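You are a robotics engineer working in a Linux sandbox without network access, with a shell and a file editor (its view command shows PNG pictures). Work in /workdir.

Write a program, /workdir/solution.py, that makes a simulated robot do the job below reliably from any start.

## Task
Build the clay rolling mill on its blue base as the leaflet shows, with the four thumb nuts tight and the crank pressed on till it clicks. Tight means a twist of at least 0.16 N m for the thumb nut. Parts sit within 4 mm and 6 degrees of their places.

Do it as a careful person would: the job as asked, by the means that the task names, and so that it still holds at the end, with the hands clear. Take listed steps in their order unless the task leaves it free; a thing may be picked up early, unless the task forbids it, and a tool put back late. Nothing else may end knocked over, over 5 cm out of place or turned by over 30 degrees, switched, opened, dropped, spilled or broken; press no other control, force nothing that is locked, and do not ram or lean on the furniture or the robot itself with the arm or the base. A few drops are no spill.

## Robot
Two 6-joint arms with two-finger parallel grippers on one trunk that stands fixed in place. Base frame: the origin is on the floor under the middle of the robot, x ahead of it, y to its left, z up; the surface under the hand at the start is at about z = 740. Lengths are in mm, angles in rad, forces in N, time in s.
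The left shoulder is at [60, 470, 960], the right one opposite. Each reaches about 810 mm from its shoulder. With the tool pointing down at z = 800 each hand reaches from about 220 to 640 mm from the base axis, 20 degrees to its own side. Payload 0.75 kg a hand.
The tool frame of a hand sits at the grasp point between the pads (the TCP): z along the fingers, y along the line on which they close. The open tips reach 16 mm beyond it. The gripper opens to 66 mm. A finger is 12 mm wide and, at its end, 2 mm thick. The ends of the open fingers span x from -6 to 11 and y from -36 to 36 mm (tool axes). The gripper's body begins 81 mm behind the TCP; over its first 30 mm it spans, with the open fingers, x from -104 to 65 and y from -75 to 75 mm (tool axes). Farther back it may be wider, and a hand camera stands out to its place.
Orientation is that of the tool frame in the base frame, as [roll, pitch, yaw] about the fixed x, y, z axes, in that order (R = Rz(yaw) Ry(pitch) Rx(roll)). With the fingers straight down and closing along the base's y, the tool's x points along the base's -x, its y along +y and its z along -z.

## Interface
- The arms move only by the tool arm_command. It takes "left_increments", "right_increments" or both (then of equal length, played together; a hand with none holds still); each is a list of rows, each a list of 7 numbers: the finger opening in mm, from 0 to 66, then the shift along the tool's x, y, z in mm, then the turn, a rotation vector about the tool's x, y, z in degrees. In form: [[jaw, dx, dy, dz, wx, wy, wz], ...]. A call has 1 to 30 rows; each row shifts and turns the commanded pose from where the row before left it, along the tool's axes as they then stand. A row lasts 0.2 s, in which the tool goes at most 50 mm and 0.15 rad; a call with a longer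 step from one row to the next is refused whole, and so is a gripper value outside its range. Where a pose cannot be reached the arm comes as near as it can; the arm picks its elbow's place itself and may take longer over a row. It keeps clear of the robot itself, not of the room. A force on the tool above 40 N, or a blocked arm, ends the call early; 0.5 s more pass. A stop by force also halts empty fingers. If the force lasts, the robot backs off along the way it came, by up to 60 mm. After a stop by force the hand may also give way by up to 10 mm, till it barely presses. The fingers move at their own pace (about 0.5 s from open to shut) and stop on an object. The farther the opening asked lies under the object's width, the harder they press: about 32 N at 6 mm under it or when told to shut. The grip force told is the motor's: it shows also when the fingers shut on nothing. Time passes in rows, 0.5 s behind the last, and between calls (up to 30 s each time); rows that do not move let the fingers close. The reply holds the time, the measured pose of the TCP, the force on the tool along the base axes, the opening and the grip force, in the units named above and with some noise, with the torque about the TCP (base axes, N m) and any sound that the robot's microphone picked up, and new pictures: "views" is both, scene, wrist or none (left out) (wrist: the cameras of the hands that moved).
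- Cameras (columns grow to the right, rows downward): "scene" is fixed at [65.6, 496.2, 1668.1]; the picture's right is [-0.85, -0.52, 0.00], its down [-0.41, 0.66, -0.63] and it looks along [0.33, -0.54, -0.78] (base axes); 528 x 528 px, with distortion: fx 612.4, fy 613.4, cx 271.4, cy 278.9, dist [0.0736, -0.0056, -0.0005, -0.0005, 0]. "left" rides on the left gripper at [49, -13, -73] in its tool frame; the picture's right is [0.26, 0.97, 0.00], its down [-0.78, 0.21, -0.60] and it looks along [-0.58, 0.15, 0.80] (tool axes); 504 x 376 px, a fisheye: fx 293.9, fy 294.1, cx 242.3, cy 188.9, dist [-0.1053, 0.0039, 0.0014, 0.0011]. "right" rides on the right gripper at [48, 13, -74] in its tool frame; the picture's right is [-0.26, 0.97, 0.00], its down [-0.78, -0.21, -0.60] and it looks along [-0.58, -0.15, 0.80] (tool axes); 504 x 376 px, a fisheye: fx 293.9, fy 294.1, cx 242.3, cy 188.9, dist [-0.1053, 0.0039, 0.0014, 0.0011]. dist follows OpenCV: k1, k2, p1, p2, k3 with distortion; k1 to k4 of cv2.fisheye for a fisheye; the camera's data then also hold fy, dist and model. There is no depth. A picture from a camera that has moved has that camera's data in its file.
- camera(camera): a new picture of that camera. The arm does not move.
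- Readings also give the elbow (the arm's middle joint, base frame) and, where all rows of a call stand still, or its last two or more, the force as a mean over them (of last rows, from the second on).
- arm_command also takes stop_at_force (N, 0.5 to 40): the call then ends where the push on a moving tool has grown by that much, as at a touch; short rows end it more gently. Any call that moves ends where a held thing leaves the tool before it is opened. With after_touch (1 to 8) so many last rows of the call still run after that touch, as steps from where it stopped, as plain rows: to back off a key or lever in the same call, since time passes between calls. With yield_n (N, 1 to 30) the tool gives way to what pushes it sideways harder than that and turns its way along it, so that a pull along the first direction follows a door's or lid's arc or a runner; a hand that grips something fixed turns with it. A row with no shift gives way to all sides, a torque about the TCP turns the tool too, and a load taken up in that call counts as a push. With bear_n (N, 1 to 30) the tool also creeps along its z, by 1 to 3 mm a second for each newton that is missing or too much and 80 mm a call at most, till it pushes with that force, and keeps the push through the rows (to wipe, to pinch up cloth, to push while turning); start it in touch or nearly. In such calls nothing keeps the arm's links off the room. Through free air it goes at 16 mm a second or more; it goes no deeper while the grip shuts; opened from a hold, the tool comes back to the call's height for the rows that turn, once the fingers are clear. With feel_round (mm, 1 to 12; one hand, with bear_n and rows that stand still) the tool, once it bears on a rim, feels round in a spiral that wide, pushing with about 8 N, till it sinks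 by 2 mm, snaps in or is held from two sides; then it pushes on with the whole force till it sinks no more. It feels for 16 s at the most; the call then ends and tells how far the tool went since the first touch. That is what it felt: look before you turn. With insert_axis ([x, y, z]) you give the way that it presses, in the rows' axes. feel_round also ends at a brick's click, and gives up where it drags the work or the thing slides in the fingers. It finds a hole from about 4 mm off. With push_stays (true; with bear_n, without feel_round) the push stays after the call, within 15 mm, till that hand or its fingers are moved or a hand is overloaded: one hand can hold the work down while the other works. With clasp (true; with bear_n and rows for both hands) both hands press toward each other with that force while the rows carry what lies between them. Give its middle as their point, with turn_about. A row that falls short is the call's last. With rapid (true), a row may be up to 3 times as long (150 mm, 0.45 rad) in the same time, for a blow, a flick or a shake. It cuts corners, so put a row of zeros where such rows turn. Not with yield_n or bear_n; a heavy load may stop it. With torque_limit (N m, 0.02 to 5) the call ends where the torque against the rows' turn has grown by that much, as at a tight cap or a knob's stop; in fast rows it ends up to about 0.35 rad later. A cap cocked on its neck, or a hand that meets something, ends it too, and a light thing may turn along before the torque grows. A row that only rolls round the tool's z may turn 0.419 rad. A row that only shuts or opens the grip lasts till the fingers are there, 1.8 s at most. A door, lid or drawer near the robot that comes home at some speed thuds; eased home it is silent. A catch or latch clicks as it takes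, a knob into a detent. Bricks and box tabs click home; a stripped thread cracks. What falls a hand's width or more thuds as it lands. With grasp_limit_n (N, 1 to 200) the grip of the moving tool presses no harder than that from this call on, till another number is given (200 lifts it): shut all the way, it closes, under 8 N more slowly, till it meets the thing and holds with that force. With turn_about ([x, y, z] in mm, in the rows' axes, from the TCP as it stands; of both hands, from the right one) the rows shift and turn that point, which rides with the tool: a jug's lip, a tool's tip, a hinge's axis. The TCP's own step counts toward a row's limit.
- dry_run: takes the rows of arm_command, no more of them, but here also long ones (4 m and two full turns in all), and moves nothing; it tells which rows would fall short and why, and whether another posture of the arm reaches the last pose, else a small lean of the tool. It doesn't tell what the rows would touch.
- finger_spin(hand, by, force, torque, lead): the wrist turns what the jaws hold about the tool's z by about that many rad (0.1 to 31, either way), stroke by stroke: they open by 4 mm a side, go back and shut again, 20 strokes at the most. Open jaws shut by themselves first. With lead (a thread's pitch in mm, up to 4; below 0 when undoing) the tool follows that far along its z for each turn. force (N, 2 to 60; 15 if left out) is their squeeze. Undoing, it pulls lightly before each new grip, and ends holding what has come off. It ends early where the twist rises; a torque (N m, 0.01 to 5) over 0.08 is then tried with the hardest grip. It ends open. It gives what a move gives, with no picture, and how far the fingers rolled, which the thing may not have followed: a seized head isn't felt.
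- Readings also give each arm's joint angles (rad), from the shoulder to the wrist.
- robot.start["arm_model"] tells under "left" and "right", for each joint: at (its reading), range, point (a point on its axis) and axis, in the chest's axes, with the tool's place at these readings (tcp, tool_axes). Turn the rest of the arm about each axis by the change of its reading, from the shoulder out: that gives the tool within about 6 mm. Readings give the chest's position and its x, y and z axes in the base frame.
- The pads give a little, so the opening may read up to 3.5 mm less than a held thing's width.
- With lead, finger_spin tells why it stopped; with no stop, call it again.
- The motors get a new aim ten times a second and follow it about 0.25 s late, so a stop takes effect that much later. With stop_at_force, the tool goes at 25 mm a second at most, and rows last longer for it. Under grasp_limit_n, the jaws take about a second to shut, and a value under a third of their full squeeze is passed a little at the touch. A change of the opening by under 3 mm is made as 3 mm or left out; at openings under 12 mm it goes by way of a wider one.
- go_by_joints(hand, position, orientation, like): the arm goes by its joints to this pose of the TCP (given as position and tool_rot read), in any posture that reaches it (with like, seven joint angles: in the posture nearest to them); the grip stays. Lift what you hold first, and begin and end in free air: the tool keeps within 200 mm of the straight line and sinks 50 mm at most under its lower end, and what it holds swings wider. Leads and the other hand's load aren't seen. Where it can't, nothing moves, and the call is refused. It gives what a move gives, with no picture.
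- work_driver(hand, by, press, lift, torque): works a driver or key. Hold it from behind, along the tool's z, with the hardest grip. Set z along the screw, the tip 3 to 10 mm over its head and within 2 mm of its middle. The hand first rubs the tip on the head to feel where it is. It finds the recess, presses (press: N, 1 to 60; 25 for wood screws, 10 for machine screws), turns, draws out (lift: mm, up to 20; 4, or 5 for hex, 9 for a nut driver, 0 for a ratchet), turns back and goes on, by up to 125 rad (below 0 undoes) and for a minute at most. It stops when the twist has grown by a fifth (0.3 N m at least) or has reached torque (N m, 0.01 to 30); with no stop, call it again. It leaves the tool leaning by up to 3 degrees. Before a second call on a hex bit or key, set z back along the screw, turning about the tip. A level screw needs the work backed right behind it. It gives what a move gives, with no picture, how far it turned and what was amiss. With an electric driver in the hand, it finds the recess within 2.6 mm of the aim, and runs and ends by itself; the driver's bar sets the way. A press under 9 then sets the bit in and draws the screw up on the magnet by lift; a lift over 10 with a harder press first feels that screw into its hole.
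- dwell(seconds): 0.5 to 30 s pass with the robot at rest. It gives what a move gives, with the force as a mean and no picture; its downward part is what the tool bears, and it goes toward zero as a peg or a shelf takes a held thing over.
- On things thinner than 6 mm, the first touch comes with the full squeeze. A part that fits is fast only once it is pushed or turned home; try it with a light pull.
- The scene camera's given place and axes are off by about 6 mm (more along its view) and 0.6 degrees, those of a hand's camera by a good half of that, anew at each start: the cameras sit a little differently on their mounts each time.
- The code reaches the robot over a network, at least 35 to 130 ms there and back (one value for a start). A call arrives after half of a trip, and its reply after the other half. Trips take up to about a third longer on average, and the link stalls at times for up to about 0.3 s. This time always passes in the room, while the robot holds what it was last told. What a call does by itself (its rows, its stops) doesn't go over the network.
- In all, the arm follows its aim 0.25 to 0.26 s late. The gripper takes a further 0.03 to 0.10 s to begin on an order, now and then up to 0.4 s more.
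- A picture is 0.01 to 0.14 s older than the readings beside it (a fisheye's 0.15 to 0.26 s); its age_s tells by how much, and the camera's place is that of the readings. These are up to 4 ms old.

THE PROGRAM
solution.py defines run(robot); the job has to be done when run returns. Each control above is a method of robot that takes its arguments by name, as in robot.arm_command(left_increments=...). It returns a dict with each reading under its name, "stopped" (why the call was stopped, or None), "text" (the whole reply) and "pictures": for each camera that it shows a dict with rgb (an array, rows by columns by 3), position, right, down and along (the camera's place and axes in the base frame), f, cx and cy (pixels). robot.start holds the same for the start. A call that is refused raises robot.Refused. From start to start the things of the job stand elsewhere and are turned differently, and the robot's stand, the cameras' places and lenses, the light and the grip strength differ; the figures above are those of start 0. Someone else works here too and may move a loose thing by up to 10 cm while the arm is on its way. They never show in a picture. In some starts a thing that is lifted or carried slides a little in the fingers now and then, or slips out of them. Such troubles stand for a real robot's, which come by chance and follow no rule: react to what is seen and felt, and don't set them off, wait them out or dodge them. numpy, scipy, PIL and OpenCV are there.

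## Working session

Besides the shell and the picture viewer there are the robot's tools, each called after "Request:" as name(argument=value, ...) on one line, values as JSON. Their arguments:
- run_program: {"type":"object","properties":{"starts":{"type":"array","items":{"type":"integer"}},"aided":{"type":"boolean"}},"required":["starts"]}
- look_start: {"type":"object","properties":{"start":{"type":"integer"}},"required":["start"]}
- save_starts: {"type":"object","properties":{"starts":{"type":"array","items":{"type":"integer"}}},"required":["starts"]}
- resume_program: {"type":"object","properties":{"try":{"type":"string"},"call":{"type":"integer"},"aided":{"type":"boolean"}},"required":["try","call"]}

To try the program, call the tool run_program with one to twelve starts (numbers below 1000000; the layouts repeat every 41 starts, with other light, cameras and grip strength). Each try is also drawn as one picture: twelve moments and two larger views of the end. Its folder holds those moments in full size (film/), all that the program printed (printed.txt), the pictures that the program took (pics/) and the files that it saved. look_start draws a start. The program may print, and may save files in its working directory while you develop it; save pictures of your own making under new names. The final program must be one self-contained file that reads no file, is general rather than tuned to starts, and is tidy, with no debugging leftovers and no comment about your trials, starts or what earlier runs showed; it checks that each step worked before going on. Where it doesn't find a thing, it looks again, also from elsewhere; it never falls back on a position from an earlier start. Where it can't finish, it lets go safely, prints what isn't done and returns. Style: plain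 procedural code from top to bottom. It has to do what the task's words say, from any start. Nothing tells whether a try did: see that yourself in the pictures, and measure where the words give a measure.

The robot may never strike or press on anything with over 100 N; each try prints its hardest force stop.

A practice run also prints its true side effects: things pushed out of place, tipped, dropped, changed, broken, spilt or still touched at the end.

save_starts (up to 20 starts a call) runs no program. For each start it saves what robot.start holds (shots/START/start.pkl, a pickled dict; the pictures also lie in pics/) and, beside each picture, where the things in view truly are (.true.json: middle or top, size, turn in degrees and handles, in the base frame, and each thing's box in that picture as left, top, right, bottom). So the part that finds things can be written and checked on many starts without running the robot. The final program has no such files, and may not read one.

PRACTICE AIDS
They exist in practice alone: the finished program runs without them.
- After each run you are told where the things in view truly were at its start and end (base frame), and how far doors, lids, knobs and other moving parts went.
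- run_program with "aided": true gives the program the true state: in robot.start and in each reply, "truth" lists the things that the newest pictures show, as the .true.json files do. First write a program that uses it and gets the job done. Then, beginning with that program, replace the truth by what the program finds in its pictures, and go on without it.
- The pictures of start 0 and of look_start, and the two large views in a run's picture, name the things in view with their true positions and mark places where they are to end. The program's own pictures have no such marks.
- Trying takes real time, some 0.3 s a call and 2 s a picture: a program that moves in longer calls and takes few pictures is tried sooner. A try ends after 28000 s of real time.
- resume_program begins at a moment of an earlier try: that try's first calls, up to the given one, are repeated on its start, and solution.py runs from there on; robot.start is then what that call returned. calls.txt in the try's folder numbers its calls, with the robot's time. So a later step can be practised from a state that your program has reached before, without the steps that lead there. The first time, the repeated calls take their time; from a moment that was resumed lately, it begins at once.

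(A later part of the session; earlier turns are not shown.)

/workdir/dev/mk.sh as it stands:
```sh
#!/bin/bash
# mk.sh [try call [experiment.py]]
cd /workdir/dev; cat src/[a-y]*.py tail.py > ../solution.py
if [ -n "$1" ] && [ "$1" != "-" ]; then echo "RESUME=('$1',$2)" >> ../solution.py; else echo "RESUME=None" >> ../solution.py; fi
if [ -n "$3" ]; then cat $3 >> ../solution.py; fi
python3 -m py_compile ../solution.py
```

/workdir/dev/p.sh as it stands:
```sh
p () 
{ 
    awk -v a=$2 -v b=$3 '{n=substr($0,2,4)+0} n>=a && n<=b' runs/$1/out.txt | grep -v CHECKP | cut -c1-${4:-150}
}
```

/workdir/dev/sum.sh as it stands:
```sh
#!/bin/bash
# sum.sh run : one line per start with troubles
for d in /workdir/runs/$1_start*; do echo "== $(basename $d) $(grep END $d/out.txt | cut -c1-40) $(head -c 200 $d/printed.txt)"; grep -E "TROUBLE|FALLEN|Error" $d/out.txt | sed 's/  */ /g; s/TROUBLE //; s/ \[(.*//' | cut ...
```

```bash
cd /workdir && grep -E "FALLEN|TROUBLE|take feed|!!|move_part|set_down" runs/051_start26/out.txt | head -20 | cut -c1-200; . dev/p.sh; echo; p 049_start32 108 135 160
```

```text
[ 308]     FALLEN feed board [640. -50. 755.] feed board#249@[639. -86. 749.]up[-0.9 -0.   0.3]v0.0 [(11.3, 3, 0), (11.3, 3, 0), (11.3, 3, 0), (11.0, 3, 1)]
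[ 308]   CHECKPOINT move_part clock 509 real 16
[ 308]   move_part move(feed board#249@[639. -86. 749.]up[-0.9 -0.   0.3]v0.0 c16.5 to [ 480. -240.  749.])
[ 308]     take feed board#249@[639. -86. 749.]up[-0.9 -0.   0.3]v0.0 way(right c15.1 lean1 at[-25.1  50.3  59.6] jaw38)
[ 321]     set_down right [ 480. -240.  749.]
[ 329]   CHECKPOINT move_part clock 552 real 33
[ 329]   move_part move(feed board#249@[ 480. -240.  749.]up[-0.9  0.   0.3]v0.0 c1.5 to [ 500. -260.  740.])
[ 329]     take feed board#249@[ 480. -240.  749.]up[-0.9  0.   0.3]v0.0 way(right c0.6 lean-1 at[-22.3 -48.2  71.8] jaw21.7)
[ 332]       TROUBLE the feed board is not where it was
[ 341]     FALLEN feed board [ 496. -269.  760.] feed board#277@[ 466. -259.  750.]up[-0.9 -0.   0.3]v0.0 [(11.4, 3, 0), (11.4, 3, 0), (11.4, 3, 0), (11.0, 3, 1)]
[ 341]   CHECKPOINT move_part clock 575 real 45
[ 341]   move_part move(feed board#277@[ 466. -259.  750.]up[-0.9 -0.   0.3]v0.0 c1.4 to [ 500. -320.  740.])
[ 341]     take feed board#277@[ 466. -259.  750.]up[-0.9 -0.   0.3]v0.0 way(right c0.5 lean-1 at[-22.3 -48.2  71.8] jaw21.7)
[ 350]     set_down right [ 500. -320.  740.]
[ 358]   take feed board#277@[ 501. -319.  740.]up[0. 0. 1.]v0.0 way(right c2.0 lean10 at[ 0.   0.  65.5] jaw66)
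[ 906]     !! arm_command stopped: stopped in row 6 (right hand): the force on the tool passed its limit at 40 N (the reading | stops so far: 1, the hardest at 40 N
[ 909]       !! arm_command stopped: stopped in row 1 (right hand): the force on the tool passed its limit at 40 N (the reading | stops so far: 2, the hardest at 40 N
[1041]         !! arm_command stopped: None | heard: snap / stops so far: 2, the hardest at 40 N

[ 111]       look l gap26.4 bas71:0.9/0.9/s2.2 idl73:1.0/0.9/s1.0
[ 112]       settle [-0.6  0.5 -0.9] [-0.   0.4  0.3] F [-13.2  16.2   2.8]
[ 114]       settle [-0.1 -0.6  1.4] [-0.1 -0.2 -0.1] F [-13.4  17.5   3. ]
[ 117]       look r gap25.5 bas71:1.0/0.9/s1.6 fee108:1.0/1.0/s2.4
[ 118]       settle [ 0.2  0.3 -0. ] [-0.1  0.1 -0.1] F [-10.1  -5.2   5.8]
[ 119]       settle [-0.6  0.7  0.3] [-0.  0. -0.] F [-9.3 -6.8  7. ]
[ 120]       grip l 0 gap 7.6 force 33.4
[ 121]       grip r 0 gap 7.6 force 32.9
[ 122]       !! arm_command stopped: stopped in row 4 (left hand): the force on the tool passed its limit at 40 N (the readings | stops so far: 1, the hardest a
[ 125]       !! arm_command stopped: stopped in row 6 (left hand): the force on the tool passed its limit at 40 N (the readings | stops so far: 2, the hardest a
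[ 132]       grip l 26 gap 25.6 force 0.1
[ 133]       grip r 26 gap 25.6 force 0.1
[ 135]       look l gap25.6 bas71:0.9/0.9/s1.5 cap66:1.0/1.0/s2.4
```

```bash
cd /workdir && . dev/p.sh; p 051_start26 893 918 170; cat dev/q9.py; python3 dev/q9.py 051_start26 right 902 911; echo; python3 dev/q9.py 049_start32 left 120 131;python3 dev/q9.py 049_start32 right 120 131
```

```text
[ 893]         roll True -63.2 tz 0.32
[ 894]         roll True -60.3 tz 0.37
[ 895]         grip r 37 gap 36.9 force 0.0
[ 898]       look r gap36.9 bas106:0.5/0.9/s1.8 dri123:0.9/0.9/s1.4 spa125:0.9/1.0/s2.2 bea131:0.7/0.9/s1.5 cap153:0.9/0.9/s2.4 thu117:0.9/0.9/s1.1 thu126:0.9/0.9/s0.9 th
[ 898]   SEATED thumb nut seen True [-0.  -0.5  1.8 -0.1  0.1 45. ]
[ 898] fill_seat seat:thumb nut[-27.  -66.2 113. ]
[ 898]   take thumb nut#176@[ 600. -228.  739.] way(right c7.1 lean0 at[ 0.   0.  20.5] jaw39)
[ 901]     look r gap39.9 thu176:0.7/0.9/s2.5
[ 903]     look r gap39.9 thu176:0.9/0.9/s1.6
[ 905]     settle [ 0.3  0.3 -0.8] [-0.2  0.1 -0. ] F [-4.5 -1.4 -6.4]
[ 906]     !! arm_command stopped: stopped in row 6 (right hand): the force on the tool passed its limit at 40 N (the reading | stops so far: 1, the hardest at 40 N
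[ 909]       !! arm_command stopped: stopped in row 1 (right hand): the force on the tool passed its limit at 40 N (the reading | stops so far: 2, the hardest at 40 N
[ 910]     settle [-0.5  0.6 -6.2] [ 0.3  0.1 -0. ] F [-10.9  -4.6   0. ]
[ 911]     grip r 0 gap 24.3 force 33.3
[ 913]     look r gap24.3  HELD UNSEEN [ 0.2  0.  26.7]
[ 913]     refit thumb nut [ 1.2  0.5  3.8 -1.1  1.6  0. ] 1.00
[ 913]     fit_part right seat:thumb nut[-27.  -66.2 113. ]
[ 916]       look r gap24.3 bas106:0.6/1.0/s1.0 fee277:1.0/0.8/s1.1 spa125:0.8/1.0/s1.9 bea131:0.6/0.7/s1.3 cap153:0.9/0.9/s2.3 thu176:1.0/0.9/s1.6 HELD  [-0.5  0.  22.1]
[ 917]       settle [-0.1  0.7  0. ] [-0.1 -0.1  0. ] F [2.2 2.6 4.9]
[ 918]       look r gap24.3 bas106:0.6/0.9/s1.7 dri123:0.7/0.9/s2.1 fee277:1.0/1.0/s1.1 spa125:0.9/1.0/s2.0 bea131:0.6/0.8/s1.3 cap153:0.9/0.9/s1.4 thu176:0.9/1.0/s0.7 HE
import pickle,sys,numpy as np
np.set_printoptions(suppress=True,linewidth=200,precision=1)
tr=pickle.load(open(f'/workdir/runs/{sys.argv[1]}/trace.pkl','rb'))
h=sys.argv[2];k=h=='right'
for c,n,kw,r in tr:
    if int(sys.argv[3])<=c<=int(sys.argv[4]):
        cmd=np.array(r[h+'_position'])-r['cmd'][k][0][:3,3]
        print(c,n[:3],r['rows'].get(h+'_increments',''),r['clock'],np.array(r[h+'_position']),'r-c',cmd,'q6',r[h+'_joint angles'][6],'gap',r[h+'_finger_gap'],'F',np.array(r[h+'_contact_force']),'tz',r[h+'_torque'][2],str(r['stopped'] or '')[:40])
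902 arm 5 1362.1 [ 607.  -212.4  778.1] r-c [-4.2 -0.7 -9.5] q6 0.04 gap 39.9 F [9.1 5.5 2.4] tz -0.04 
903 arm 1 1362.9 [ 607.2 -212.4  777.8] r-c [-4.  -0.7 -9.8] q6 0.038 gap 39.9 F [9.4 4.2 2.6] tz 0.01 
904 arm 1 1363.7 [ 610.7 -210.7  785.7] r-c [ -9.9  -3.6 -35.5] q6 0.038 gap 39.9 F [19.3 10.5 -6.1] tz -0.01 
905 arm 1 1364.5 [ 608.5 -212.1  783.8] r-c [ -9.   -3.5 -32.4] q6 0.04 gap 39.9 F [-4.5 -1.4 -6.4] tz -0.02 
906 arm 6 1366.9 [ 613.6 -210.8  768.6] r-c [-2.3 -0.1 -1. ] q6 0.04 gap 39.9 F [1.9 0.7 0.3] tz 0.01 stopped in row 6 (right hand): the force
907 go_  1367.7 [ 614.5 -210.2  773.2] r-c [0.9 0.6 4.6] q6 0.04 gap 39.9 F [-20.8 -10.5  -1.4] tz 0.02 
908 arm 1 1368.5 [ 609.4 -212.9  760.7] r-c [-2.  -3.2 -7. ] q6 0.04 gap 39.9 F [8.6 4.1 2.1] tz 0.01 
909 arm 1 1369.9 [ 609.4 -212.3  764.3] r-c [-0.9 -3.2 -1.1] q6 0.04 gap 39.9 F [-10.9  -4.6   0. ] tz 0.01 stopped in row 1 (right hand): the force
910 go_  1370.7 [ 607.4 -213.   760.4] r-c [-2.  -0.7 -3.9] q6 0.04 gap 39.9 F [-13.9  -7.2  -3.9] tz 0.04 
911 arm 1 1371.7 [ 608.6 -213.1  762.6] r-c [ -8.1  -4.3 -24.5] q6 0.04 gap 24.3 F [-16.4  -7.9  -0.5] tz 0.06 

120 arm 1 236.1 [447.7 -28.2 791.7] r-c [-2.8  1.9 -8.8] q6 0.201 gap 7.6 F [-8.1  7.9  3.3] tz 0.05 
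121 arm  237.1 [447.9 -28.1 791.6] r-c [-2.6  2.  -8.9] q6 0.199 gap 7.6 F [-7.9  8.2  3. ] tz -0.01 
122 arm 8 238.4 [439.5 -21.7 792.3] r-c [ 25.4  -9.4 -30.2] q6 0.211 gap 7.5 F [-16.4  21.7   0.9] tz -0.03 stopped in row 4 (left hand): the force 
123 go_  239.2 [439.5 -21.7 792.3] r-c [0. 0. 0.] q6 0.211 gap 7.6 F [-4.3  7.9 -3.6] tz 0.01 
124 go_  240.1 [439.5 -21.7 792.3] r-c [ -4.5   6.  -22.1] q6 0.211 gap 7.6 F [-4.5  6.9 -3.7] tz -0.01 
125 arm 8 241.7 [423.1 -11.2 792.6] r-c [ 17.9  -4.8 -28.9] q6 0.26 gap 7.6 F [-14.6  19.3   1.2] tz -0.07 stopped in row 6 (left hand): the force 
126 go_  242.6 [423.1 -11.2 792.6] r-c [0. 0. 0.] q6 0.26 gap 7.6 F [-0.7  2.  -3.3] tz 0.04 
127 go_  243.4 [423.1 -11.2 792.6] r-c [ -4.3   6.  -20.8] q6 0.26 gap 7.6 F [ 0.1  2.2 -3.3] tz 0.01 
128 arm 8 245.6 [390.3  10.3 793.2] r-c [  1.7   6.6 -26.5] q6 0.36 gap 7.6 F [ 16.7 -21.7 -14.2] tz -0.01 
129 arm 8 247.9 [353.1  34.2 793.9] r-c [  3.3   7.3 -22. ] q6 0.55 gap 7.6 F [ 17.3 -18.2 -13.9] tz -0.09 
130 arm 7 249.9 [322.4  52.6 794.4] r-c [  4.5   7.5 -18.7] q6 0.705 gap 7.6 F [ 13.9 -15.8  -9.2] tz 0.11 
131 arm 2 251.0 [322.1  52.9 794.4] r-c [ -7.5  11.4 -27. ] q6 0.691 gap 7.6 F [ -1.1   4.8 -12.3] tz -0.16 
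120 arm  236.1 [ 441.3 -162.7  791.9] r-c [-4.1 -3.9 -5.4] q6 -2.054 gap 25.5 F [-8.3 -5.9  6.9] tz 0.26 
121 arm 1 237.1 [ 440.6 -161.7  791.6] r-c [-4.8 -2.9 -5.7] q6 -2.058 gap 7.6 F [-8.2 -6.2 10. ] tz 0.05 
122 arm 8 238.4 [ 431.3 -156.1  792. ] r-c [ 24.4 -21.3 -19.1] q6 -2.065 gap 7.6 F [-8.9  1.4 -2.4] tz -0.32 stopped in row 4 (left hand): the force 
123 go_  239.2 [ 431.3 -156.   792. ] r-c [ 24.4 -21.2 -19.1] q6 -2.063 gap 7.6 F [-9.7  1.3 -0.6] tz -0.38 
124 go_  240.1 [ 431.3 -156.1  792. ] r-c [0. 0. 0.] q6 -2.061 gap 7.6 F [ 1.1  1.8 -4.4] tz 0.2 
125 arm 8 241.7 [ 415.3 -146.6  792.2] r-c [ 17.8 -17.6 -18.7] q6 -2.105 gap 7.6 F [-7.9  2.4 -1.7] tz -0.31 stopped in row 6 (left hand): the force 
126 go_  242.6 [ 415.3 -146.6  792.2] r-c [ 17.8 -17.6 -18.7] q6 -2.103 gap 7.6 F [-6.7  1.9 -0.7] tz -0.34 
127 go_  243.4 [ 415.3 -146.6  792.1] r-c [ 0.   0.  -0.1] q6 -2.101 gap 7.6 F [ 2.5  3.1 -2.7] tz 0.06 
128 arm 8 245.6 [ 381.6 -126.6  792.6] r-c [  0.6  -7.6 -17.9] q6 -2.224 gap 7.6 F [ 17.    8.1 -13.9] tz 0.32 
129 arm 8 247.9 [ 347.  -105.1  793. ] r-c [  5.1  -9.  -16.8] q6 -2.342 gap 7.6 F [ 14.9   4.7 -10. ] tz 0.27 
130 arm 7 249.9 [314.9 -87.9 793.2] r-c [  6.9  -9.8 -16.2] q6 -2.466 gap 7.6 F [13.3  2.7 -9.2] tz 0.22 
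131 arm 2 251.0 [314.4 -87.5 793.1] r-c [ -8.9  -7.2 -22. ] q6 -2.445 gap 7.6 F [-6.5 -6.8  1. ] tz 0.11 
```

```bash
cd /workdir/dev && ./mk.sh; df -h /workdir | tail -1
```

```text
/dev/vda        252G   19G   63G  24% /
```

Request:
run_program(starts=[41,42,43,44,45,46,47,48], aided=true)

```text
start 41: the program ran to its end; ended at 1645 s after 1092 calls; force stops 0; side effects: none; picture: runs/052_start41/film.png
truly, at the start (base frame, mm): bearing block middle [292.0, 139.0, 755.0], turned 178.0 degrees; bearing block middle [290.0, -286.0, 755.0], turned 168.0 degrees; spacer block middle [401.0, 319.0, 758.0], turned -88.0 degrees; spacer block middle [371.0, -201.0, 758.0], turned 78.0 degrees; cap block middle [309.0, 289.0, 755.0], turned 143.0 degrees; cap block middle [337.0, -55.0, 755.0], turned 106.0 degrees; idle roller middle [494.0, 278.0, 762.0], turned 165.0 degrees; drive roller middle [558.0, 250.0, 762.0], turned 164.0 degrees; feed board middle [567.0, -173.0, 775.0], turned -64.0 degrees; feed board middle [648.0, -304.0, 775.0], turned -137.0 degrees; thumb nut middle [416.0, -88.0, 749.0], turned 15.0 degrees; thumb nut middle [353.0, 101.0, 749.0], turned -135.0 degrees; thumb nut middle [412.0, 195.0, 749.0], turned -102.0 degrees; thumb nut middle [445.0, -147.0, 749.0], turned 15.0 degrees; hand crank middle [484.0, -323.0, 751.0], turned -16.0 degrees; rolling mill base middle [470.0, 50.0, 803.0], turned -90.0 degrees
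truly, at the end (base frame, mm): bearing block middle [337.0, 96.0, 771.0], turned -90.0 degrees; bearing block middle [337.0, -37.0, 771.0], turned 90.0 degrees; spacer block middle [337.0, 96.0, 804.0], turned -90.0 degrees; spacer block middle [338.0, -37.0, 804.0], turned 90.0 degrees; cap block middle [337.0, 96.0, 838.0], turned 90.0 degrees; cap block middle [338.0, -37.0, 838.0], turned 90.0 degrees; idle roller middle [337.0, 30.0, 785.0], turned -180.0 degrees; drive roller middle [337.0, 22.0, 822.0], turned -180.0 degrees; feed board middle [382.0, 30.0, 782.0], turned -90.0 degrees; feed board middle [292.0, 30.0, 782.0], turned -89.0 degrees; thumb nut middle [365.0, -36.0, 862.0], turned -26.0 degrees; thumb nut middle [310.0, 96.0, 862.0], turned -82.0 degrees; thumb nut middle [364.0, 96.0, 862.0], turned -121.0 degrees; thumb nut middle [311.0, -36.0, 862.0], turned -29.0 degrees; hand crank middle [332.0, -77.0, 801.0], turned -180.0 degrees; square window wall middle [345.0, -552.0, 778.0], turned 0.0 degrees

start 42: the program ran to its end; ended at 1573 s after 1055 calls; force stops 0; side effects: none; picture: runs/052_start42/film.png
truly, at the start (base frame, mm): bearing block middle [376.0, 93.0, 755.0], turned -92.0 degrees; bearing block middle [652.0, -79.0, 755.0], turned -22.0 degrees; spacer block middle [530.0, 401.0, 758.0], turned 12.0 degrees; spacer block middle [659.0, -212.0, 758.0], turned -5.0 degrees; cap block middle [417.0, 220.0, 755.0], turned -53.0 degrees; cap block middle [356.0, -81.0, 755.0], turned -161.0 degrees; idle roller middle [536.0, 244.0, 762.0], turned 165.0 degrees; drive roller middle [601.0, 216.0, 762.0], turned 164.0 degrees; feed board middle [556.0, -144.0, 775.0], turned 2.0 degrees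; feed board middle [581.0, -321.0, 775.0], turned 108.0 degrees; thumb nut middle [440.0, -247.0, 749.0], turned 66.0 degrees; thumb nut middle [393.0, 28.0, 749.0], turned 160.0 degrees; thumb nut middle [434.0, -122.0, 749.0], turned -6.0 degrees; thumb nut middle [532.0, -229.0, 749.0], turned 8.0 degrees; hand crank middle [447.0, -399.0, 751.0], turned 21.0 degrees; rolling mill base middle [520.0, 0.0, 803.0], turned -90.0 degrees
truly, at the end (base frame, mm): bearing block middle [382.0, 83.0, 771.0], turned -91.0 degrees; bearing block middle [381.0, -50.0, 771.0], turned -91.0 degrees; spacer block middle [382.0, 83.0, 804.0], turned 89.0 degrees; spacer block middle [381.0, -50.0, 804.0], turned -90.0 degrees; cap block middle [382.0, 82.0, 838.0], turned -90.0 degrees; cap block middle [381.0, -50.0, 838.0], turned 90.0 degrees; idle roller middle [382.0, 15.0, 785.0], turned 0.0 degrees; drive roller middle [381.0, 8.0, 822.0], turned 180.0 degrees; feed board middle [336.0, 16.0, 782.0], turned -90.0 degrees; feed board middle [426.0, 17.0, 782.0], turned -91.0 degrees; thumb nut middle [354.0, -49.0, 862.0], turned 70.0 degrees; thumb nut middle [354.0, 83.0, 862.0], turned 158.0 degrees; thumb nut middle [408.0, 82.0, 862.0], turned 164.0 degrees; thumb nut middle [408.0, -50.0, 862.0], turned 11.0 degrees; hand crank middle [375.0, -92.0, 801.0], turned 180.0 degrees; square window wall middle [395.0, -602.0, 778.0], turned 0.0 degrees

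start 43: the program ran to its end; ended at 1534 s after 1064 calls; force stops 0; side effects: none; picture: runs/052_start43/film.png
truly, at the start (base frame, mm): bearing block middle [381.0, 233.0, 755.0], turned -150.0 degrees; bearing block middle [363.0, -92.0, 755.0], turned -58.0 degrees; spacer block middle [458.0, 404.0, 758.0], turned 99.0 degrees; spacer block middle [351.0, -419.0, 758.0], turned 27.0 degrees; cap block middle [299.0, 376.0, 755.0], turned -29.0 degrees; cap block middle [437.0, -144.0, 755.0], turned 3.0 degrees; idle roller middle [456.0, 250.0, 762.0], turned -175.0 degrees; drive roller middle [527.0, 246.0, 762.0], turned -176.0 degrees; feed board middle [541.0, -126.0, 775.0], turned -59.0 degrees; feed board middle [557.0, -287.0, 775.0], turned -37.0 degrees; thumb nut middle [294.0, 160.0, 749.0], turned -81.0 degrees; thumb nut middle [600.0, 232.0, 749.0], turned -98.0 degrees; thumb nut middle [351.0, 82.0, 749.0], turned 15.0 degrees; thumb nut middle [628.0, 84.0, 749.0], turned -87.0 degrees; hand crank middle [394.0, -242.0, 751.0], turned -6.0 degrees; rolling mill base middle [470.0, 50.0, 803.0], turned -90.0 degrees
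truly, at the end (base frame, mm): bearing block middle [337.0, 110.0, 771.0], turned -89.0 degrees; bearing block middle [338.0, -23.0, 771.0], turned -90.0 degrees; spacer block middle [336.0, 111.0, 804.0], turned 91.0 degrees; spacer block middle [338.0, -22.0, 804.0], turned 91.0 degrees; cap block middle [336.0, 111.0, 838.0], turned -90.0 degrees; cap block middle [338.0, -22.0, 838.0], turned -89.0 degrees; idle roller middle [337.0, 43.0, 785.0], turned 0.0 degrees; drive roller middle [337.0, 36.0, 822.0], turned -179.0 degrees; feed board middle [381.0, 45.0, 782.0], turned -90.0 degrees; feed board middle [292.0, 43.0, 782.0], turned 91.0 degrees; thumb nut middle [309.0, 110.0, 862.0], turned -2.0 degrees; thumb nut middle [363.0, 110.0, 862.0], turned -147.0 degrees; thumb nut middle [310.0, -22.0, 862.0], turned 62.0 degrees; thumb nut middle [364.0, -22.0, 862.0], turned -170.0 degrees; hand crank middle [336.0, -63.0, 800.0], turned -179.0 degrees; square window wall middle [345.0, -552.0, 778.0], turned 0.0 degrees

start 44: the program ran to its end; ended at 1522 s after 989 calls; force stops 0; side effects: none; picture: runs/052_start44/film.png
truly, at the start (base frame, mm): bearing block middle [343.0, 196.0, 755.0], turned 79.0 degrees; bearing block middle [502.0, -350.0, 755.0], turned -118.0 degrees; spacer block middle [343.0, 381.0, 758.0], turned 32.0 degrees; spacer block middle [315.0, -320.0, 758.0], turned -13.0 degrees; cap block middle [595.0, 278.0, 755.0], turned -174.0 degrees; cap block middle [613.0, -50.0, 755.0], turned -168.0 degrees; idle roller middle [447.0, 323.0, 762.0], turned 168.0 degrees; drive roller middle [513.0, 298.0, 762.0], turned 167.0 degrees; feed board middle [508.0, -138.0, 775.0], turned -62.0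 degrees; feed board middle [543.0, -276.0, 775.0], turned 0.0 degrees; thumb nut middle [310.0, -31.0, 749.0], turned -45.0 degrees; thumb nut middle [342.0, 281.0, 749.0], turned -83.0 degrees; thumb nut middle [396.0, -181.0, 749.0], turned 81.0 degrees; thumb nut middle [400.0, -82.0, 749.0], turned 127.0 degrees; hand crank middle [399.0, -293.0, 751.0], turned -24.0 degrees; rolling mill base middle [470.0, 50.0, 803.0], turned -90.0 degrees
truly, at the end (base frame, mm): bearing block middle [338.0, 94.0, 771.0], turned 91.0 degrees; bearing block middle [339.0, -38.0, 771.0], turned -90.0 degrees; spacer block middle [339.0, 94.0, 804.0], turned 91.0 degrees; spacer block middle [340.0, -38.0, 804.0], turned -90.0 degrees; cap block middle [339.0, 94.0, 838.0], turned -89.0 degrees; cap block middle [340.0, -38.0, 838.0], turned 90.0 degrees; idle roller middle [339.0, 28.0, 785.0], turned -179.0 degrees; drive roller middle [339.0, 20.0, 822.0], turned -179.0 degrees; feed board middle [383.0, 29.0, 782.0], turned -90.0 degrees; feed board middle [293.0, 27.0, 782.0], turned 91.0 degrees; thumb nut middle [311.0, 94.0, 862.0], turned -61.0 degrees; thumb nut middle [365.0, 94.0, 862.0], turned -67.0 degrees; thumb nut middle [312.0, -38.0, 862.0], turned 33.0 degrees; thumb nut middle [366.0, -38.0, 862.0], turned 79.0 degrees; hand crank middle [336.0, -80.0, 800.0], turned -180.0 degrees; square window wall middle [345.0, -552.0, 778.0], turned 0.0 degrees

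start 45: the program ran to its end; ended at 1560 s after 1017 calls; force stops 0; side effects: none; picture: runs/052_start45/film.png
truly, at the start (base frame, mm): bearing block middle [611.0, 293.0, 755.0], turned 155.0 degrees; bearing block middle [536.0, -314.0, 755.0], turned 14.0 degrees; spacer block middle [325.0, 270.0, 758.0], turned -30.0 degrees; spacer block middle [612.0, -202.0, 758.0], turned -173.0 degrees; cap block middle [328.0, -37.0, 755.0], turned 14.0 degrees; cap block middle [328.0, 174.0, 755.0], turned 22.0 degrees; idle roller middle [462.0, 252.0, 762.0], turned -176.0 degrees; drive roller middle [533.0, 247.0, 762.0], turned -177.0 degrees; feed board middle [504.0, -131.0, 775.0], turned -168.0 degrees; feed board middle [438.0, -238.0, 775.0], turned -7.0 degrees; thumb nut middle [386.0, -75.0, 749.0], turned -104.0 degrees; thumb nut middle [322.0, 344.0, 749.0], turned 112.0 degrees; thumb nut middle [319.0, -173.0, 749.0], turned -158.0 degrees; thumb nut middle [590.0, -42.0, 749.0], turned -132.0 degrees; hand crank middle [371.0, -328.0, 751.0], turned 16.0 degrees; rolling mill base middle [470.0, 50.0, 803.0], turned -90.0 degrees
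truly, at the end (base frame, mm): bearing block middle [338.0, 87.0, 771.0], turned 91.0 degrees; bearing block middle [340.0, -46.0, 771.0], turned -89.0 degrees; spacer block middle [338.0, 87.0, 804.0], turned 91.0 degrees; spacer block middle [340.0, -46.0, 804.0], turned 91.0 degrees; cap block middle [340.0, -46.0, 838.0], turned -89.0 degrees; cap block middle [338.0, 87.0, 838.0], turned 91.0 degrees; idle roller middle [339.0, 22.0, 785.0], turned 1.0 degrees; drive roller middle [339.0, 12.0, 822.0], turned -179.0 degrees; feed board middle [294.0, 20.0, 782.0], turned 91.0 degrees; feed board middle [384.0, 22.0, 782.0], turned 91.0 degrees; thumb nut middle [367.0, -45.0, 862.0], turned -178.0 degrees; thumb nut middle [365.0, 87.0, 862.0], turned 62.0 degrees; thumb nut middle [313.0, -46.0, 862.0], turned -159.0 degrees; thumb nut middle [311.0, 86.0, 862.0], turned -159.0 degrees; hand crank middle [339.0, -87.0, 800.0], turned -179.0 degrees; square window wall middle [345.0, -552.0, 778.0], turned 0.0 degrees

start 46: the program ran to its end; ended at 1501 s after 999 calls; force stops 0; side effects: none; picture: runs/052_start46/film.png
truly, at the start (base frame, mm): bearing block middle [438.0, 186.0, 755.0], turned -103.0 degrees; bearing block middle [438.0, -204.0, 755.0], turned -105.0 degrees; spacer block middle [437.0, 268.0, 758.0], turned 87.0 degrees; spacer block middle [598.0, -394.0, 758.0], turned -71.0 degrees; cap block middle [418.0, 366.0, 755.0], turned 157.0 degrees; cap block middle [336.0, -249.0, 755.0], turned -8.0 degrees; idle roller middle [532.0, 205.0, 762.0], turned -179.0 degrees; drive roller middle [602.0, 196.0, 762.0], turned -180.0 degrees; feed board middle [580.0, -169.0, 775.0], turned 27.0 degrees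; feed board middle [570.0, -294.0, 775.0], turned -89.0 degrees; thumb nut middle [412.0, -46.0, 749.0], turned 79.0 degrees; thumb nut middle [369.0, 24.0, 749.0], turned 42.0 degrees; thumb nut middle [344.0, 85.0, 749.0], turned -152.0 degrees; thumb nut middle [351.0, -135.0, 749.0], turned 52.0 degrees; hand crank middle [449.0, -303.0, 751.0], turned -18.0 degrees; rolling mill base middle [520.0, 0.0, 803.0], turned -90.0 degrees
truly, at the end (base frame, mm): bearing block middle [380.0, 85.0, 771.0], turned -90.0 degrees; bearing block middle [381.0, -49.0, 771.0], turned -90.0 degrees; spacer block middle [380.0, 85.0, 804.0], turned 90.0 degrees; spacer block middle [380.0, -48.0, 804.0], turned -90.0 degrees; cap block middle [379.0, 85.0, 838.0], turned 90.0 degrees; cap block middle [380.0, -48.0, 838.0], turned -90.0 degrees; idle roller middle [380.0, 18.0, 785.0], turned -180.0 degrees; drive roller middle [379.0, 10.0, 822.0], turned -180.0 degrees; feed board middle [424.0, 18.0, 782.0], turned 90.0 degrees; feed board middle [335.0, 18.0, 782.0], turned -89.0 degrees; thumb nut middle [353.0, -48.0, 862.0], turned 68.0 degrees; thumb nut middle [352.0, 84.0, 862.0], turned 36.0 degrees; thumb nut middle [406.0, 84.0, 862.0], turned -131.0 degrees; thumb nut middle [407.0, -48.0, 862.0], turned -44.0 degrees; hand crank middle [375.0, -89.0, 800.0], turned -180.0 degrees; square window wall middle [395.0, -602.0, 778.0], turned 0.0 degrees

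start 47: the program ran to its end; ended at 1511 s after 999 calls; force stops 0; side effects: none; picture: runs/052_start47/film.png
truly, at the start (base frame, mm): bearing block middle [347.0, 190.0, 755.0], turned 60.0 degrees; bearing block middle [372.0, -405.0, 755.0], turned 50.0 degrees; spacer block middle [374.0, 293.0, 758.0], turned -154.0 degrees; spacer block middle [499.0, -184.0, 758.0], turned 98.0 degrees; cap block middle [401.0, 405.0, 755.0], turned 76.0 degrees; cap block middle [352.0, -98.0, 755.0], turned -27.0 degrees; idle roller middle [464.0, 267.0, 762.0], turned -179.0 degrees; drive roller middle [534.0, 257.0, 762.0], turned 180.0 degrees; feed board middle [565.0, -97.0, 775.0], turned 165.0 degrees; feed board middle [594.0, -252.0, 775.0], turned -12.0 degrees; thumb nut middle [622.0, 67.0, 749.0], turned -4.0 degrees; thumb nut middle [298.0, 10.0, 749.0], turned -1.0 degrees; thumb nut middle [305.0, -208.0, 749.0], turned -32.0 degrees; thumb nut middle [632.0, 140.0, 749.0], turned -88.0 degrees; hand crank middle [534.0, -344.0, 751.0], turned 21.0 degrees; rolling mill base middle [470.0, 50.0, 803.0], turned -90.0 degrees
truly, at the end (base frame, mm): bearing block middle [341.0, 85.0, 771.0], turned 89.0 degrees; bearing block middle [340.0, -48.0, 771.0], turned 90.0 degrees; spacer block middle [340.0, 85.0, 804.0], turned -91.0 degrees; spacer block middle [340.0, -48.0, 804.0], turned 90.0 degrees; cap block middle [340.0, 85.0, 838.0], turned 90.0 degrees; cap block middle [340.0, -48.0, 838.0], turned -90.0 degrees; idle roller middle [340.0, 18.0, 785.0], turned 0.0 degrees; drive roller middle [340.0, 10.0, 822.0], turned 180.0 degrees; feed board middle [384.0, 18.0, 782.0], turned -90.0 degrees; feed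 board middle [295.0, 19.0, 782.0], turned 90.0 degrees; thumb nut middle [366.0, -48.0, 862.0], turned -36.0 degrees; thumb nut middle [367.0, 84.0, 862.0], turned -1.0 degrees; thumb nut middle [312.0, -48.0, 862.0], turned -35.0 degrees; thumb nut middle [313.0, 84.0, 862.0], turned 175.0 degrees; hand crank middle [339.0, -89.0, 800.0], turned 179.0 degrees; square window wall middle [345.0, -552.0, 778.0], turned 0.0 degrees

start 48: the program ran to its end; ended at 1586 s after 1074 calls; force stops 4, the hardest at 40 N; side effects: none; picture: runs/052_start48/film.png
truly, at the start (base frame, mm): bearing block middle [354.0, 307.0, 755.0], turned 4.0 degrees; bearing block middle [318.0, -195.0, 755.0], turned 156.0 degrees; spacer block middle [377.0, 487.0, 758.0], turned 86.0 degrees; spacer block middle [524.0, -172.0, 758.0], turned 9.0 degrees; cap block middle [353.0, 412.0, 755.0], turned -112.0 degrees; cap block middle [373.0, -30.0, 755.0], turned -171.0 degrees; idle roller middle [462.0, 396.0, 762.0], turned 175.0 degrees; drive roller middle [531.0, 380.0, 762.0], turned 174.0 degrees; feed board middle [547.0, -45.0, 775.0], turned -7.0 degrees; feed board middle [618.0, -178.0, 775.0], turned -31.0 degrees; thumb nut middle [326.0, 191.0, 749.0], turned 45.0 degrees; thumb nut middle [599.0, 94.0, 749.0], turned -74.0 degrees; thumb nut middle [586.0, 257.0, 749.0], turned 103.0 degrees; thumb nut middle [300.0, 111.0, 749.0], turned 129.0 degrees; hand crank middle [449.0, -201.0, 751.0], turned -22.0 degrees; roller rest middle [496.0, 393.0, 746.0], turned -95.0 degrees
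truly, at the end (base frame, mm): bearing block middle [349.0, 84.0, 771.0], turned 89.0 degrees; bearing block middle [347.0, -49.0, 771.0], turned 89.0 degrees; spacer block middle [349.0, 84.0, 804.0], turned 89.0 degrees; spacer block middle [347.0, -49.0, 804.0], turned -91.0 degrees; cap block middle [349.0, 84.0, 838.0], turned -91.0 degrees; cap block middle [347.0, -49.0, 838.0], turned 89.0 degrees; idle roller middle [348.0, 18.0, 785.0], turned -1.0 degrees; drive roller middle [348.0, 10.0, 822.0], turned 179.0 degrees; feed board middle [393.0, 17.0, 782.0], turned 90.0 degrees; feed board middle [303.0, 18.0, 782.0], turned 89.0 degrees; thumb nut middle [322.0, 84.0, 862.0], turned 14.0 degrees; thumb nut middle [320.0, -48.0, 862.0], turned 168.0 degrees; thumb nut middle [376.0, 83.0, 862.0], turned 65.0 degrees; thumb nut middle [374.0, -49.0, 862.0], turned 72.0 degrees; hand crank middle [345.0, -90.0, 800.0], turned 179.0 degrees; square window wall middle [345.0, -452.0, 778.0], turned 0.0 degrees
```

```bash
cd /workdir; dev/sum.sh 052 90 6; grep '!!' runs/052_start48/out.txt | cut -c1-110; grep -A3 "stopped in row" runs/052_start48/calls.txt | head -3 | cut -c1-300; python3 - <<'EOF'
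import pickle
tr=pickle.load(open('/workdir/runs/052_start48/trace.pkl','rb'))
for c,n,kw,r in tr:
    if r['stopped'] and 'force' in r['stopped']: print(c,r['stopped'][:400]);break
EOF
```

```text
== 052_start41 [1092] END clock 1644 real 952 
[ 66] the cap is not where it was;[ 75] FALLEN cap [ 347. -140. 755.] cap#137@[ 346. -140. 740.]up[0. 0. 1.]v2.3;[ 307] the feed board does not go in;[ 327] the feed board does not sit in its place;
== 052_start42 [1055] END clock 1573 real 893 

== 052_start43 [1064] END clock 1534 real 897 

== 052_start44 [ 989] END clock 1522 real 887 

== 052_start45 [1017] END clock 1560 real 902 
[ 46] the cap is not where it was;[ 60] FALLEN cap [385. -1. 755.] cap#148@[380. 14. 740.]up[-0. -0. 1.]v4.7;
== 052_start46 [ 999] END clock 1501 real 885 

== 052_start47 [ 999] END clock 1511 real 914 
[ 44] the thumb nut is not where it was;[ 55] FALLEN thumb nut [334. 90. 749.] thumb nut#160@[335. 89. 740.]up[-0. 0. 1.]v0.0;
== 052_start48 [1074] END clock 1586 real 935 
[ 404] the spacer slipped out of the fingers;[ 416] FALLEN spacer [ 493. -135. 759.] spacer#174@[ 494. -135. 740.]up[-0. -0. 1.]v0.0;
[ 149]       !! arm_command stopped: stopped in row 3 (right hand): the force on the tool passed its limit at 
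[ 152]       !! arm_command stopped: stopped in row 4 (right hand): the force on the tool passed its limit at 
[ 155]       !! arm_command stopped: stopped in row 4 (right hand): the force on the tool passed its limit at 
[ 158]       !! arm_command stopped: stopped in row 4 (right hand): the force on the tool passed its limit at 
[ 403]       !! arm_command stopped: stopped in row 7 (right hand): the held thing left the tool; the commande
[1067]         !! arm_command stopped: None | heard: snap / stops so far: 4, the hardest at 40 N
149 stopped in row 3 (right hand): the force on the tool passed its limit at 40 N (the readings are from after the stop); the commanded pose is now the measured one
```

```bash
cd /workdir && . dev/p.sh; p 052_start41 276 345 175 | cut -c1-175; python3 dev/q9.py 052_start48 right 147 163 | cut -c1-130
```

```text
[ 277]       look r gap58.0 bas53:0.9/0.9/s2.3 idl66:0.9/0.9/s1.2 fee62:1.0/1.0/s0.7 bea58:1.0/0.9/s1.8 bea80:1.0/1.0/s1.4
[ 277]   SEATED feed board seen True [ 0.3  0.   0.3 -0.   0.1 -0.3]
[ 277] fill_seat seat:feed board[-45.   0.   8.]
[ 277]   take feed board#82@[ 652. -305.  740.] way(right c3.6 lean10 at[  0.  -48.2  70. ] jaw66)
[ 280]     look r gap66.0 fee82:1.0/1.0/s1.5
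[ 282]     look r gap66.0 fee82:1.0/1.0/s2.4
[ 284]     settle [0.  0.1 1.6] [0.  0.2 0.1] F [ 9.6  1.3 -6.6]
[ 287]     settle [ 0.1 -0.4  0.2] [-0.2  0.2 -0.2] F [0.9 0.  4. ]
[ 288]     grip r 0 gap 51.5 force 32.1
[ 290]     look r gap51.5 fee82:1.0/0.9/s1.2 HELD  [-35.    0.2  76.7]
[ 290]     fit_part right seat:feed board[-45.   0.   8.]
[ 293]       look r gap51.5 bas53:0.8/0.8/s1.8 thu67:1.0/1.0/s0.6 idl66:0.9/0.8/s1.6 fee62:1.0/0.9/s2.1 fee82:1.0/0.9/s2.6 bea80:1.0/0.9/s3.0 HELD  [-34.3   0.2  76.1]
[ 295]       settle [-0.4  0.1  1.9] [ 0.1  0.  -0.1] F [0.3 0.3 2.9]
[ 296]       look r gap51.5 bas53:0.7/0.9/s1.6 thu67:1.0/1.0/s0.6 idl66:0.8/0.9/s2.9 fee62:1.0/1.0/s1.5 fee82:1.0/0.9/s1.9 bea80:1.0/1.0/s1.7 HELD  [-34.7   0.3  76.5]
[ 296]       settle [-0.3 -0.3 -0.5] [-0.1  0.  -0.2] F [1.2 0.2 3. ]
[ 298]       feed [289.3 -16.3 826.1] miss [0.1 0.3 0.7] [-0.1  0.1 -0.1] F [-3.2 -7.5  6. ]
[ 301]       feed [284.3 -11.3 824.6] miss [-4.   3.8 -1.7] [0.7 0.5 0.2] F [ -6.  -29.1  11.7]
[ 304]       feed [288.3 -14.  820.1] miss [-0.3 -0.7  4. ] [0.1 0.  0.3] F [3.2 1.2 8.1]
[ 305]       feed [293.6 -17.5 816.7] miss [ 0.6  0.5 -0.5] [-0.2  0.1 -0.1] F [ 8.4 16.  -5.6]
[ 306]       look r gap51.5 bas53:0.7/0.7/s1.7 thu67:1.0/1.0/s0.4 idl66:0.8/0.9/s2.9 fee62:1.0/1.0/s1.9 bea80:1.0/0.9/s2.0 HELD UNSEEN [-34.7   0.3  76.5]
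[ 306]       refit feed board [  0.1  -8.8   9.6 -10.4  -0.    0.3] 1.00
[ 307]       TROUBLE the feed board does not go in
[ 307] set_down right [ 652.  -305.   740.1]
[ 310]   look r gap51.5 fee82:1.0/1.0/s1.1 HELD  [-45.1   0.2  68.9]
[ 311]   settle [ 0.5  0.4 -2.7] [ 0.4 -0.3 -0.2] F [-22.9  -6.3   1.6]
[ 312]   feed [ 618.4 -335.7  808.7] miss [0.8 0.6 0.2] [ 0.  -0.2  0.3] F [13.3  3.2 10.6]
[ 313]   grip r 62 gap 62.5 force 0.0
[ 315]   look r gap62.5 fee82:1.0/1.0/s0.9
[ 315] fill_seat seat:feed board[-45.   0.   8.]
[ 315]   return_to_seat seat:feed board[-45.   0.   8.]
[ 321]     look l gap66.0 bas53:0.5/0.9/s1.9 idl66:1.0/1.0/s0.6 fee62:1.0/1.0/s1.0 bea58:1.0/1.0/s2.8
[ 324]     look l gap66.0 bas53:0.7/1.0/s1.5
[ 327]     look l gap66.0 bas53:0.8/0.9/s1.4
[ 327]     TROUBLE the feed board does not sit in its place
[ 327] fill_seat seat:feed board[-45.   0.   8.]
[ 327]   take feed board#82@[ 652. -306.  740.] way(right c3.6 lean10 at[  0.  -48.2  70. ] jaw66)
[ 332]     look r gap66.0 fee82:1.0/1.0/s1.2
[ 334]     look r gap66.0 fee82:1.0/0.9/s2.3
[ 335]     settle [ 0.1 -0.3  1.7] [0.1 0.1 0.3] F [-12.8  -3.3   1.7]
[ 342]     settle [-0.7 -0.4 -1.4] [-0.1  0.3 -0.1] F [18.7  3.7 -5.2]
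[ 343]     grip r 0 gap 51.5 force 32.3
[ 345]     look r gap51.5 fee82:1.0/0.9/s1.2 HELD  [-34.    0.5  78.9]
[ 345]     fit_part right seat:feed board[-45.   0.   8.]
147 arm  260.4 [437.8  88.3 788.2] r-c [-2.7  0.3 -6.6] q6 -0.841 gap 26.4 F [-3.9 -4.   3.7] tz -0.15 
148 arm 1 261.4 [437.2  88.1 787.7] r-c [-3.3  0.1 -7.1] q6 -0.86 gap 7.7 F [6.3 6.4 6.5] tz 0.27 
149 arm 8 262.6 [432.3  83.2 788.2] r-c [ 21.4  22.2 -32.8] q6 -0.885 gap 7.7 F [-18.4 -22.9   4.2] tz -0.25 stopped in row 3 (rig
150 go_  263.4 [432.5  83.3 788.1] r-c [ 21.6  22.3 -32.9] q6 -0.881 gap 7.7 F [-18.6 -22.7   3.9] tz -0.24 
151 go_  264.2 [432.5  83.3 788.1] r-c [ 0.2  0.1 -0.1] q6 -0.885 gap 7.7 F [ 4.3  4.4 -2.5] tz -0.17 
152 arm 8 265.4 [425.1  77.1 788.5] r-c [ 18.9  21.2 -31.7] q6 -0.937 gap 7.7 F [-20.4 -21.8   4.9] tz -0.36 stopped in row 4 (rig
153 go_  266.2 [425.3  77.3 788.4] r-c [ 19.1  21.4 -31.8] q6 -0.932 gap 7.7 F [-19.6 -24.6   7.1] tz -0.34 
154 go_  267.0 [425.2  77.4 788.4] r-c [ 0.1  0.3 -0.1] q6 -0.929 gap 7.7 F [ 3.   1.5 -1.7] tz 0.1 
155 arm 8 268.4 [416.9  68.6 788.7] r-c [ 17.5  19.2 -30.4] q6 -1.002 gap 7.7 F [-17.  -20.8   4.4] tz -0.35 stopped in row 4 (rig
156 go_  269.2 [417.   68.7 788.7] r-c [ 17.6  19.3 -30.4] q6 -0.998 gap 7.7 F [-17.6 -20.4   5.7] tz -0.34 
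157 go_  270.0 [416.9  68.7 788.7] r-c [0.  0.1 0. ] q6 -0.99 gap 7.7 F [-3.3 -3.5 -2.8] tz -0.05 
158 arm 8 271.3 [408.1  59.  788.5] r-c [ 16.7  18.2 -29.2] q6 -1.077 gap 7.7 F [-15.4 -17.    5.4] tz -0.34 stopped in row 4 (rig
159 go_  272.1 [408.1  59.1 788.5] r-c [ 16.7  18.3 -29.2] q6 -1.075 gap 7.7 F [-12.9 -15.1   3.9] tz -0.36 
160 go_  273.0 [408.1  59.2 788.5] r-c [0.  0.2 0. ] q6 -1.066 gap 7.7 F [-4.5 -4.9 -2.5] tz -0.23 
161 arm 8 275.2 [381.6  27.3 788.6] r-c [ -1.1  -3.7 -27.5] q6 -1.377 gap 7.7 F [ 15.1  19.6 -14.4] tz 0.34 
162 arm 8 277.4 [352.3  -9.1 788. ] r-c [ -2.1  -2.3 -22.2] q6 -1.796 gap 7.7 F [ 12.8  19.7 -17.4] tz 0.08 
163 arm 8 279.7 [319.9 -43.9 787.3] r-c [  1.6  -4.4 -18.4] q6 -2.206 gap 7.7 F [ 15.6  19.3 -15.8] tz -0.16 
```

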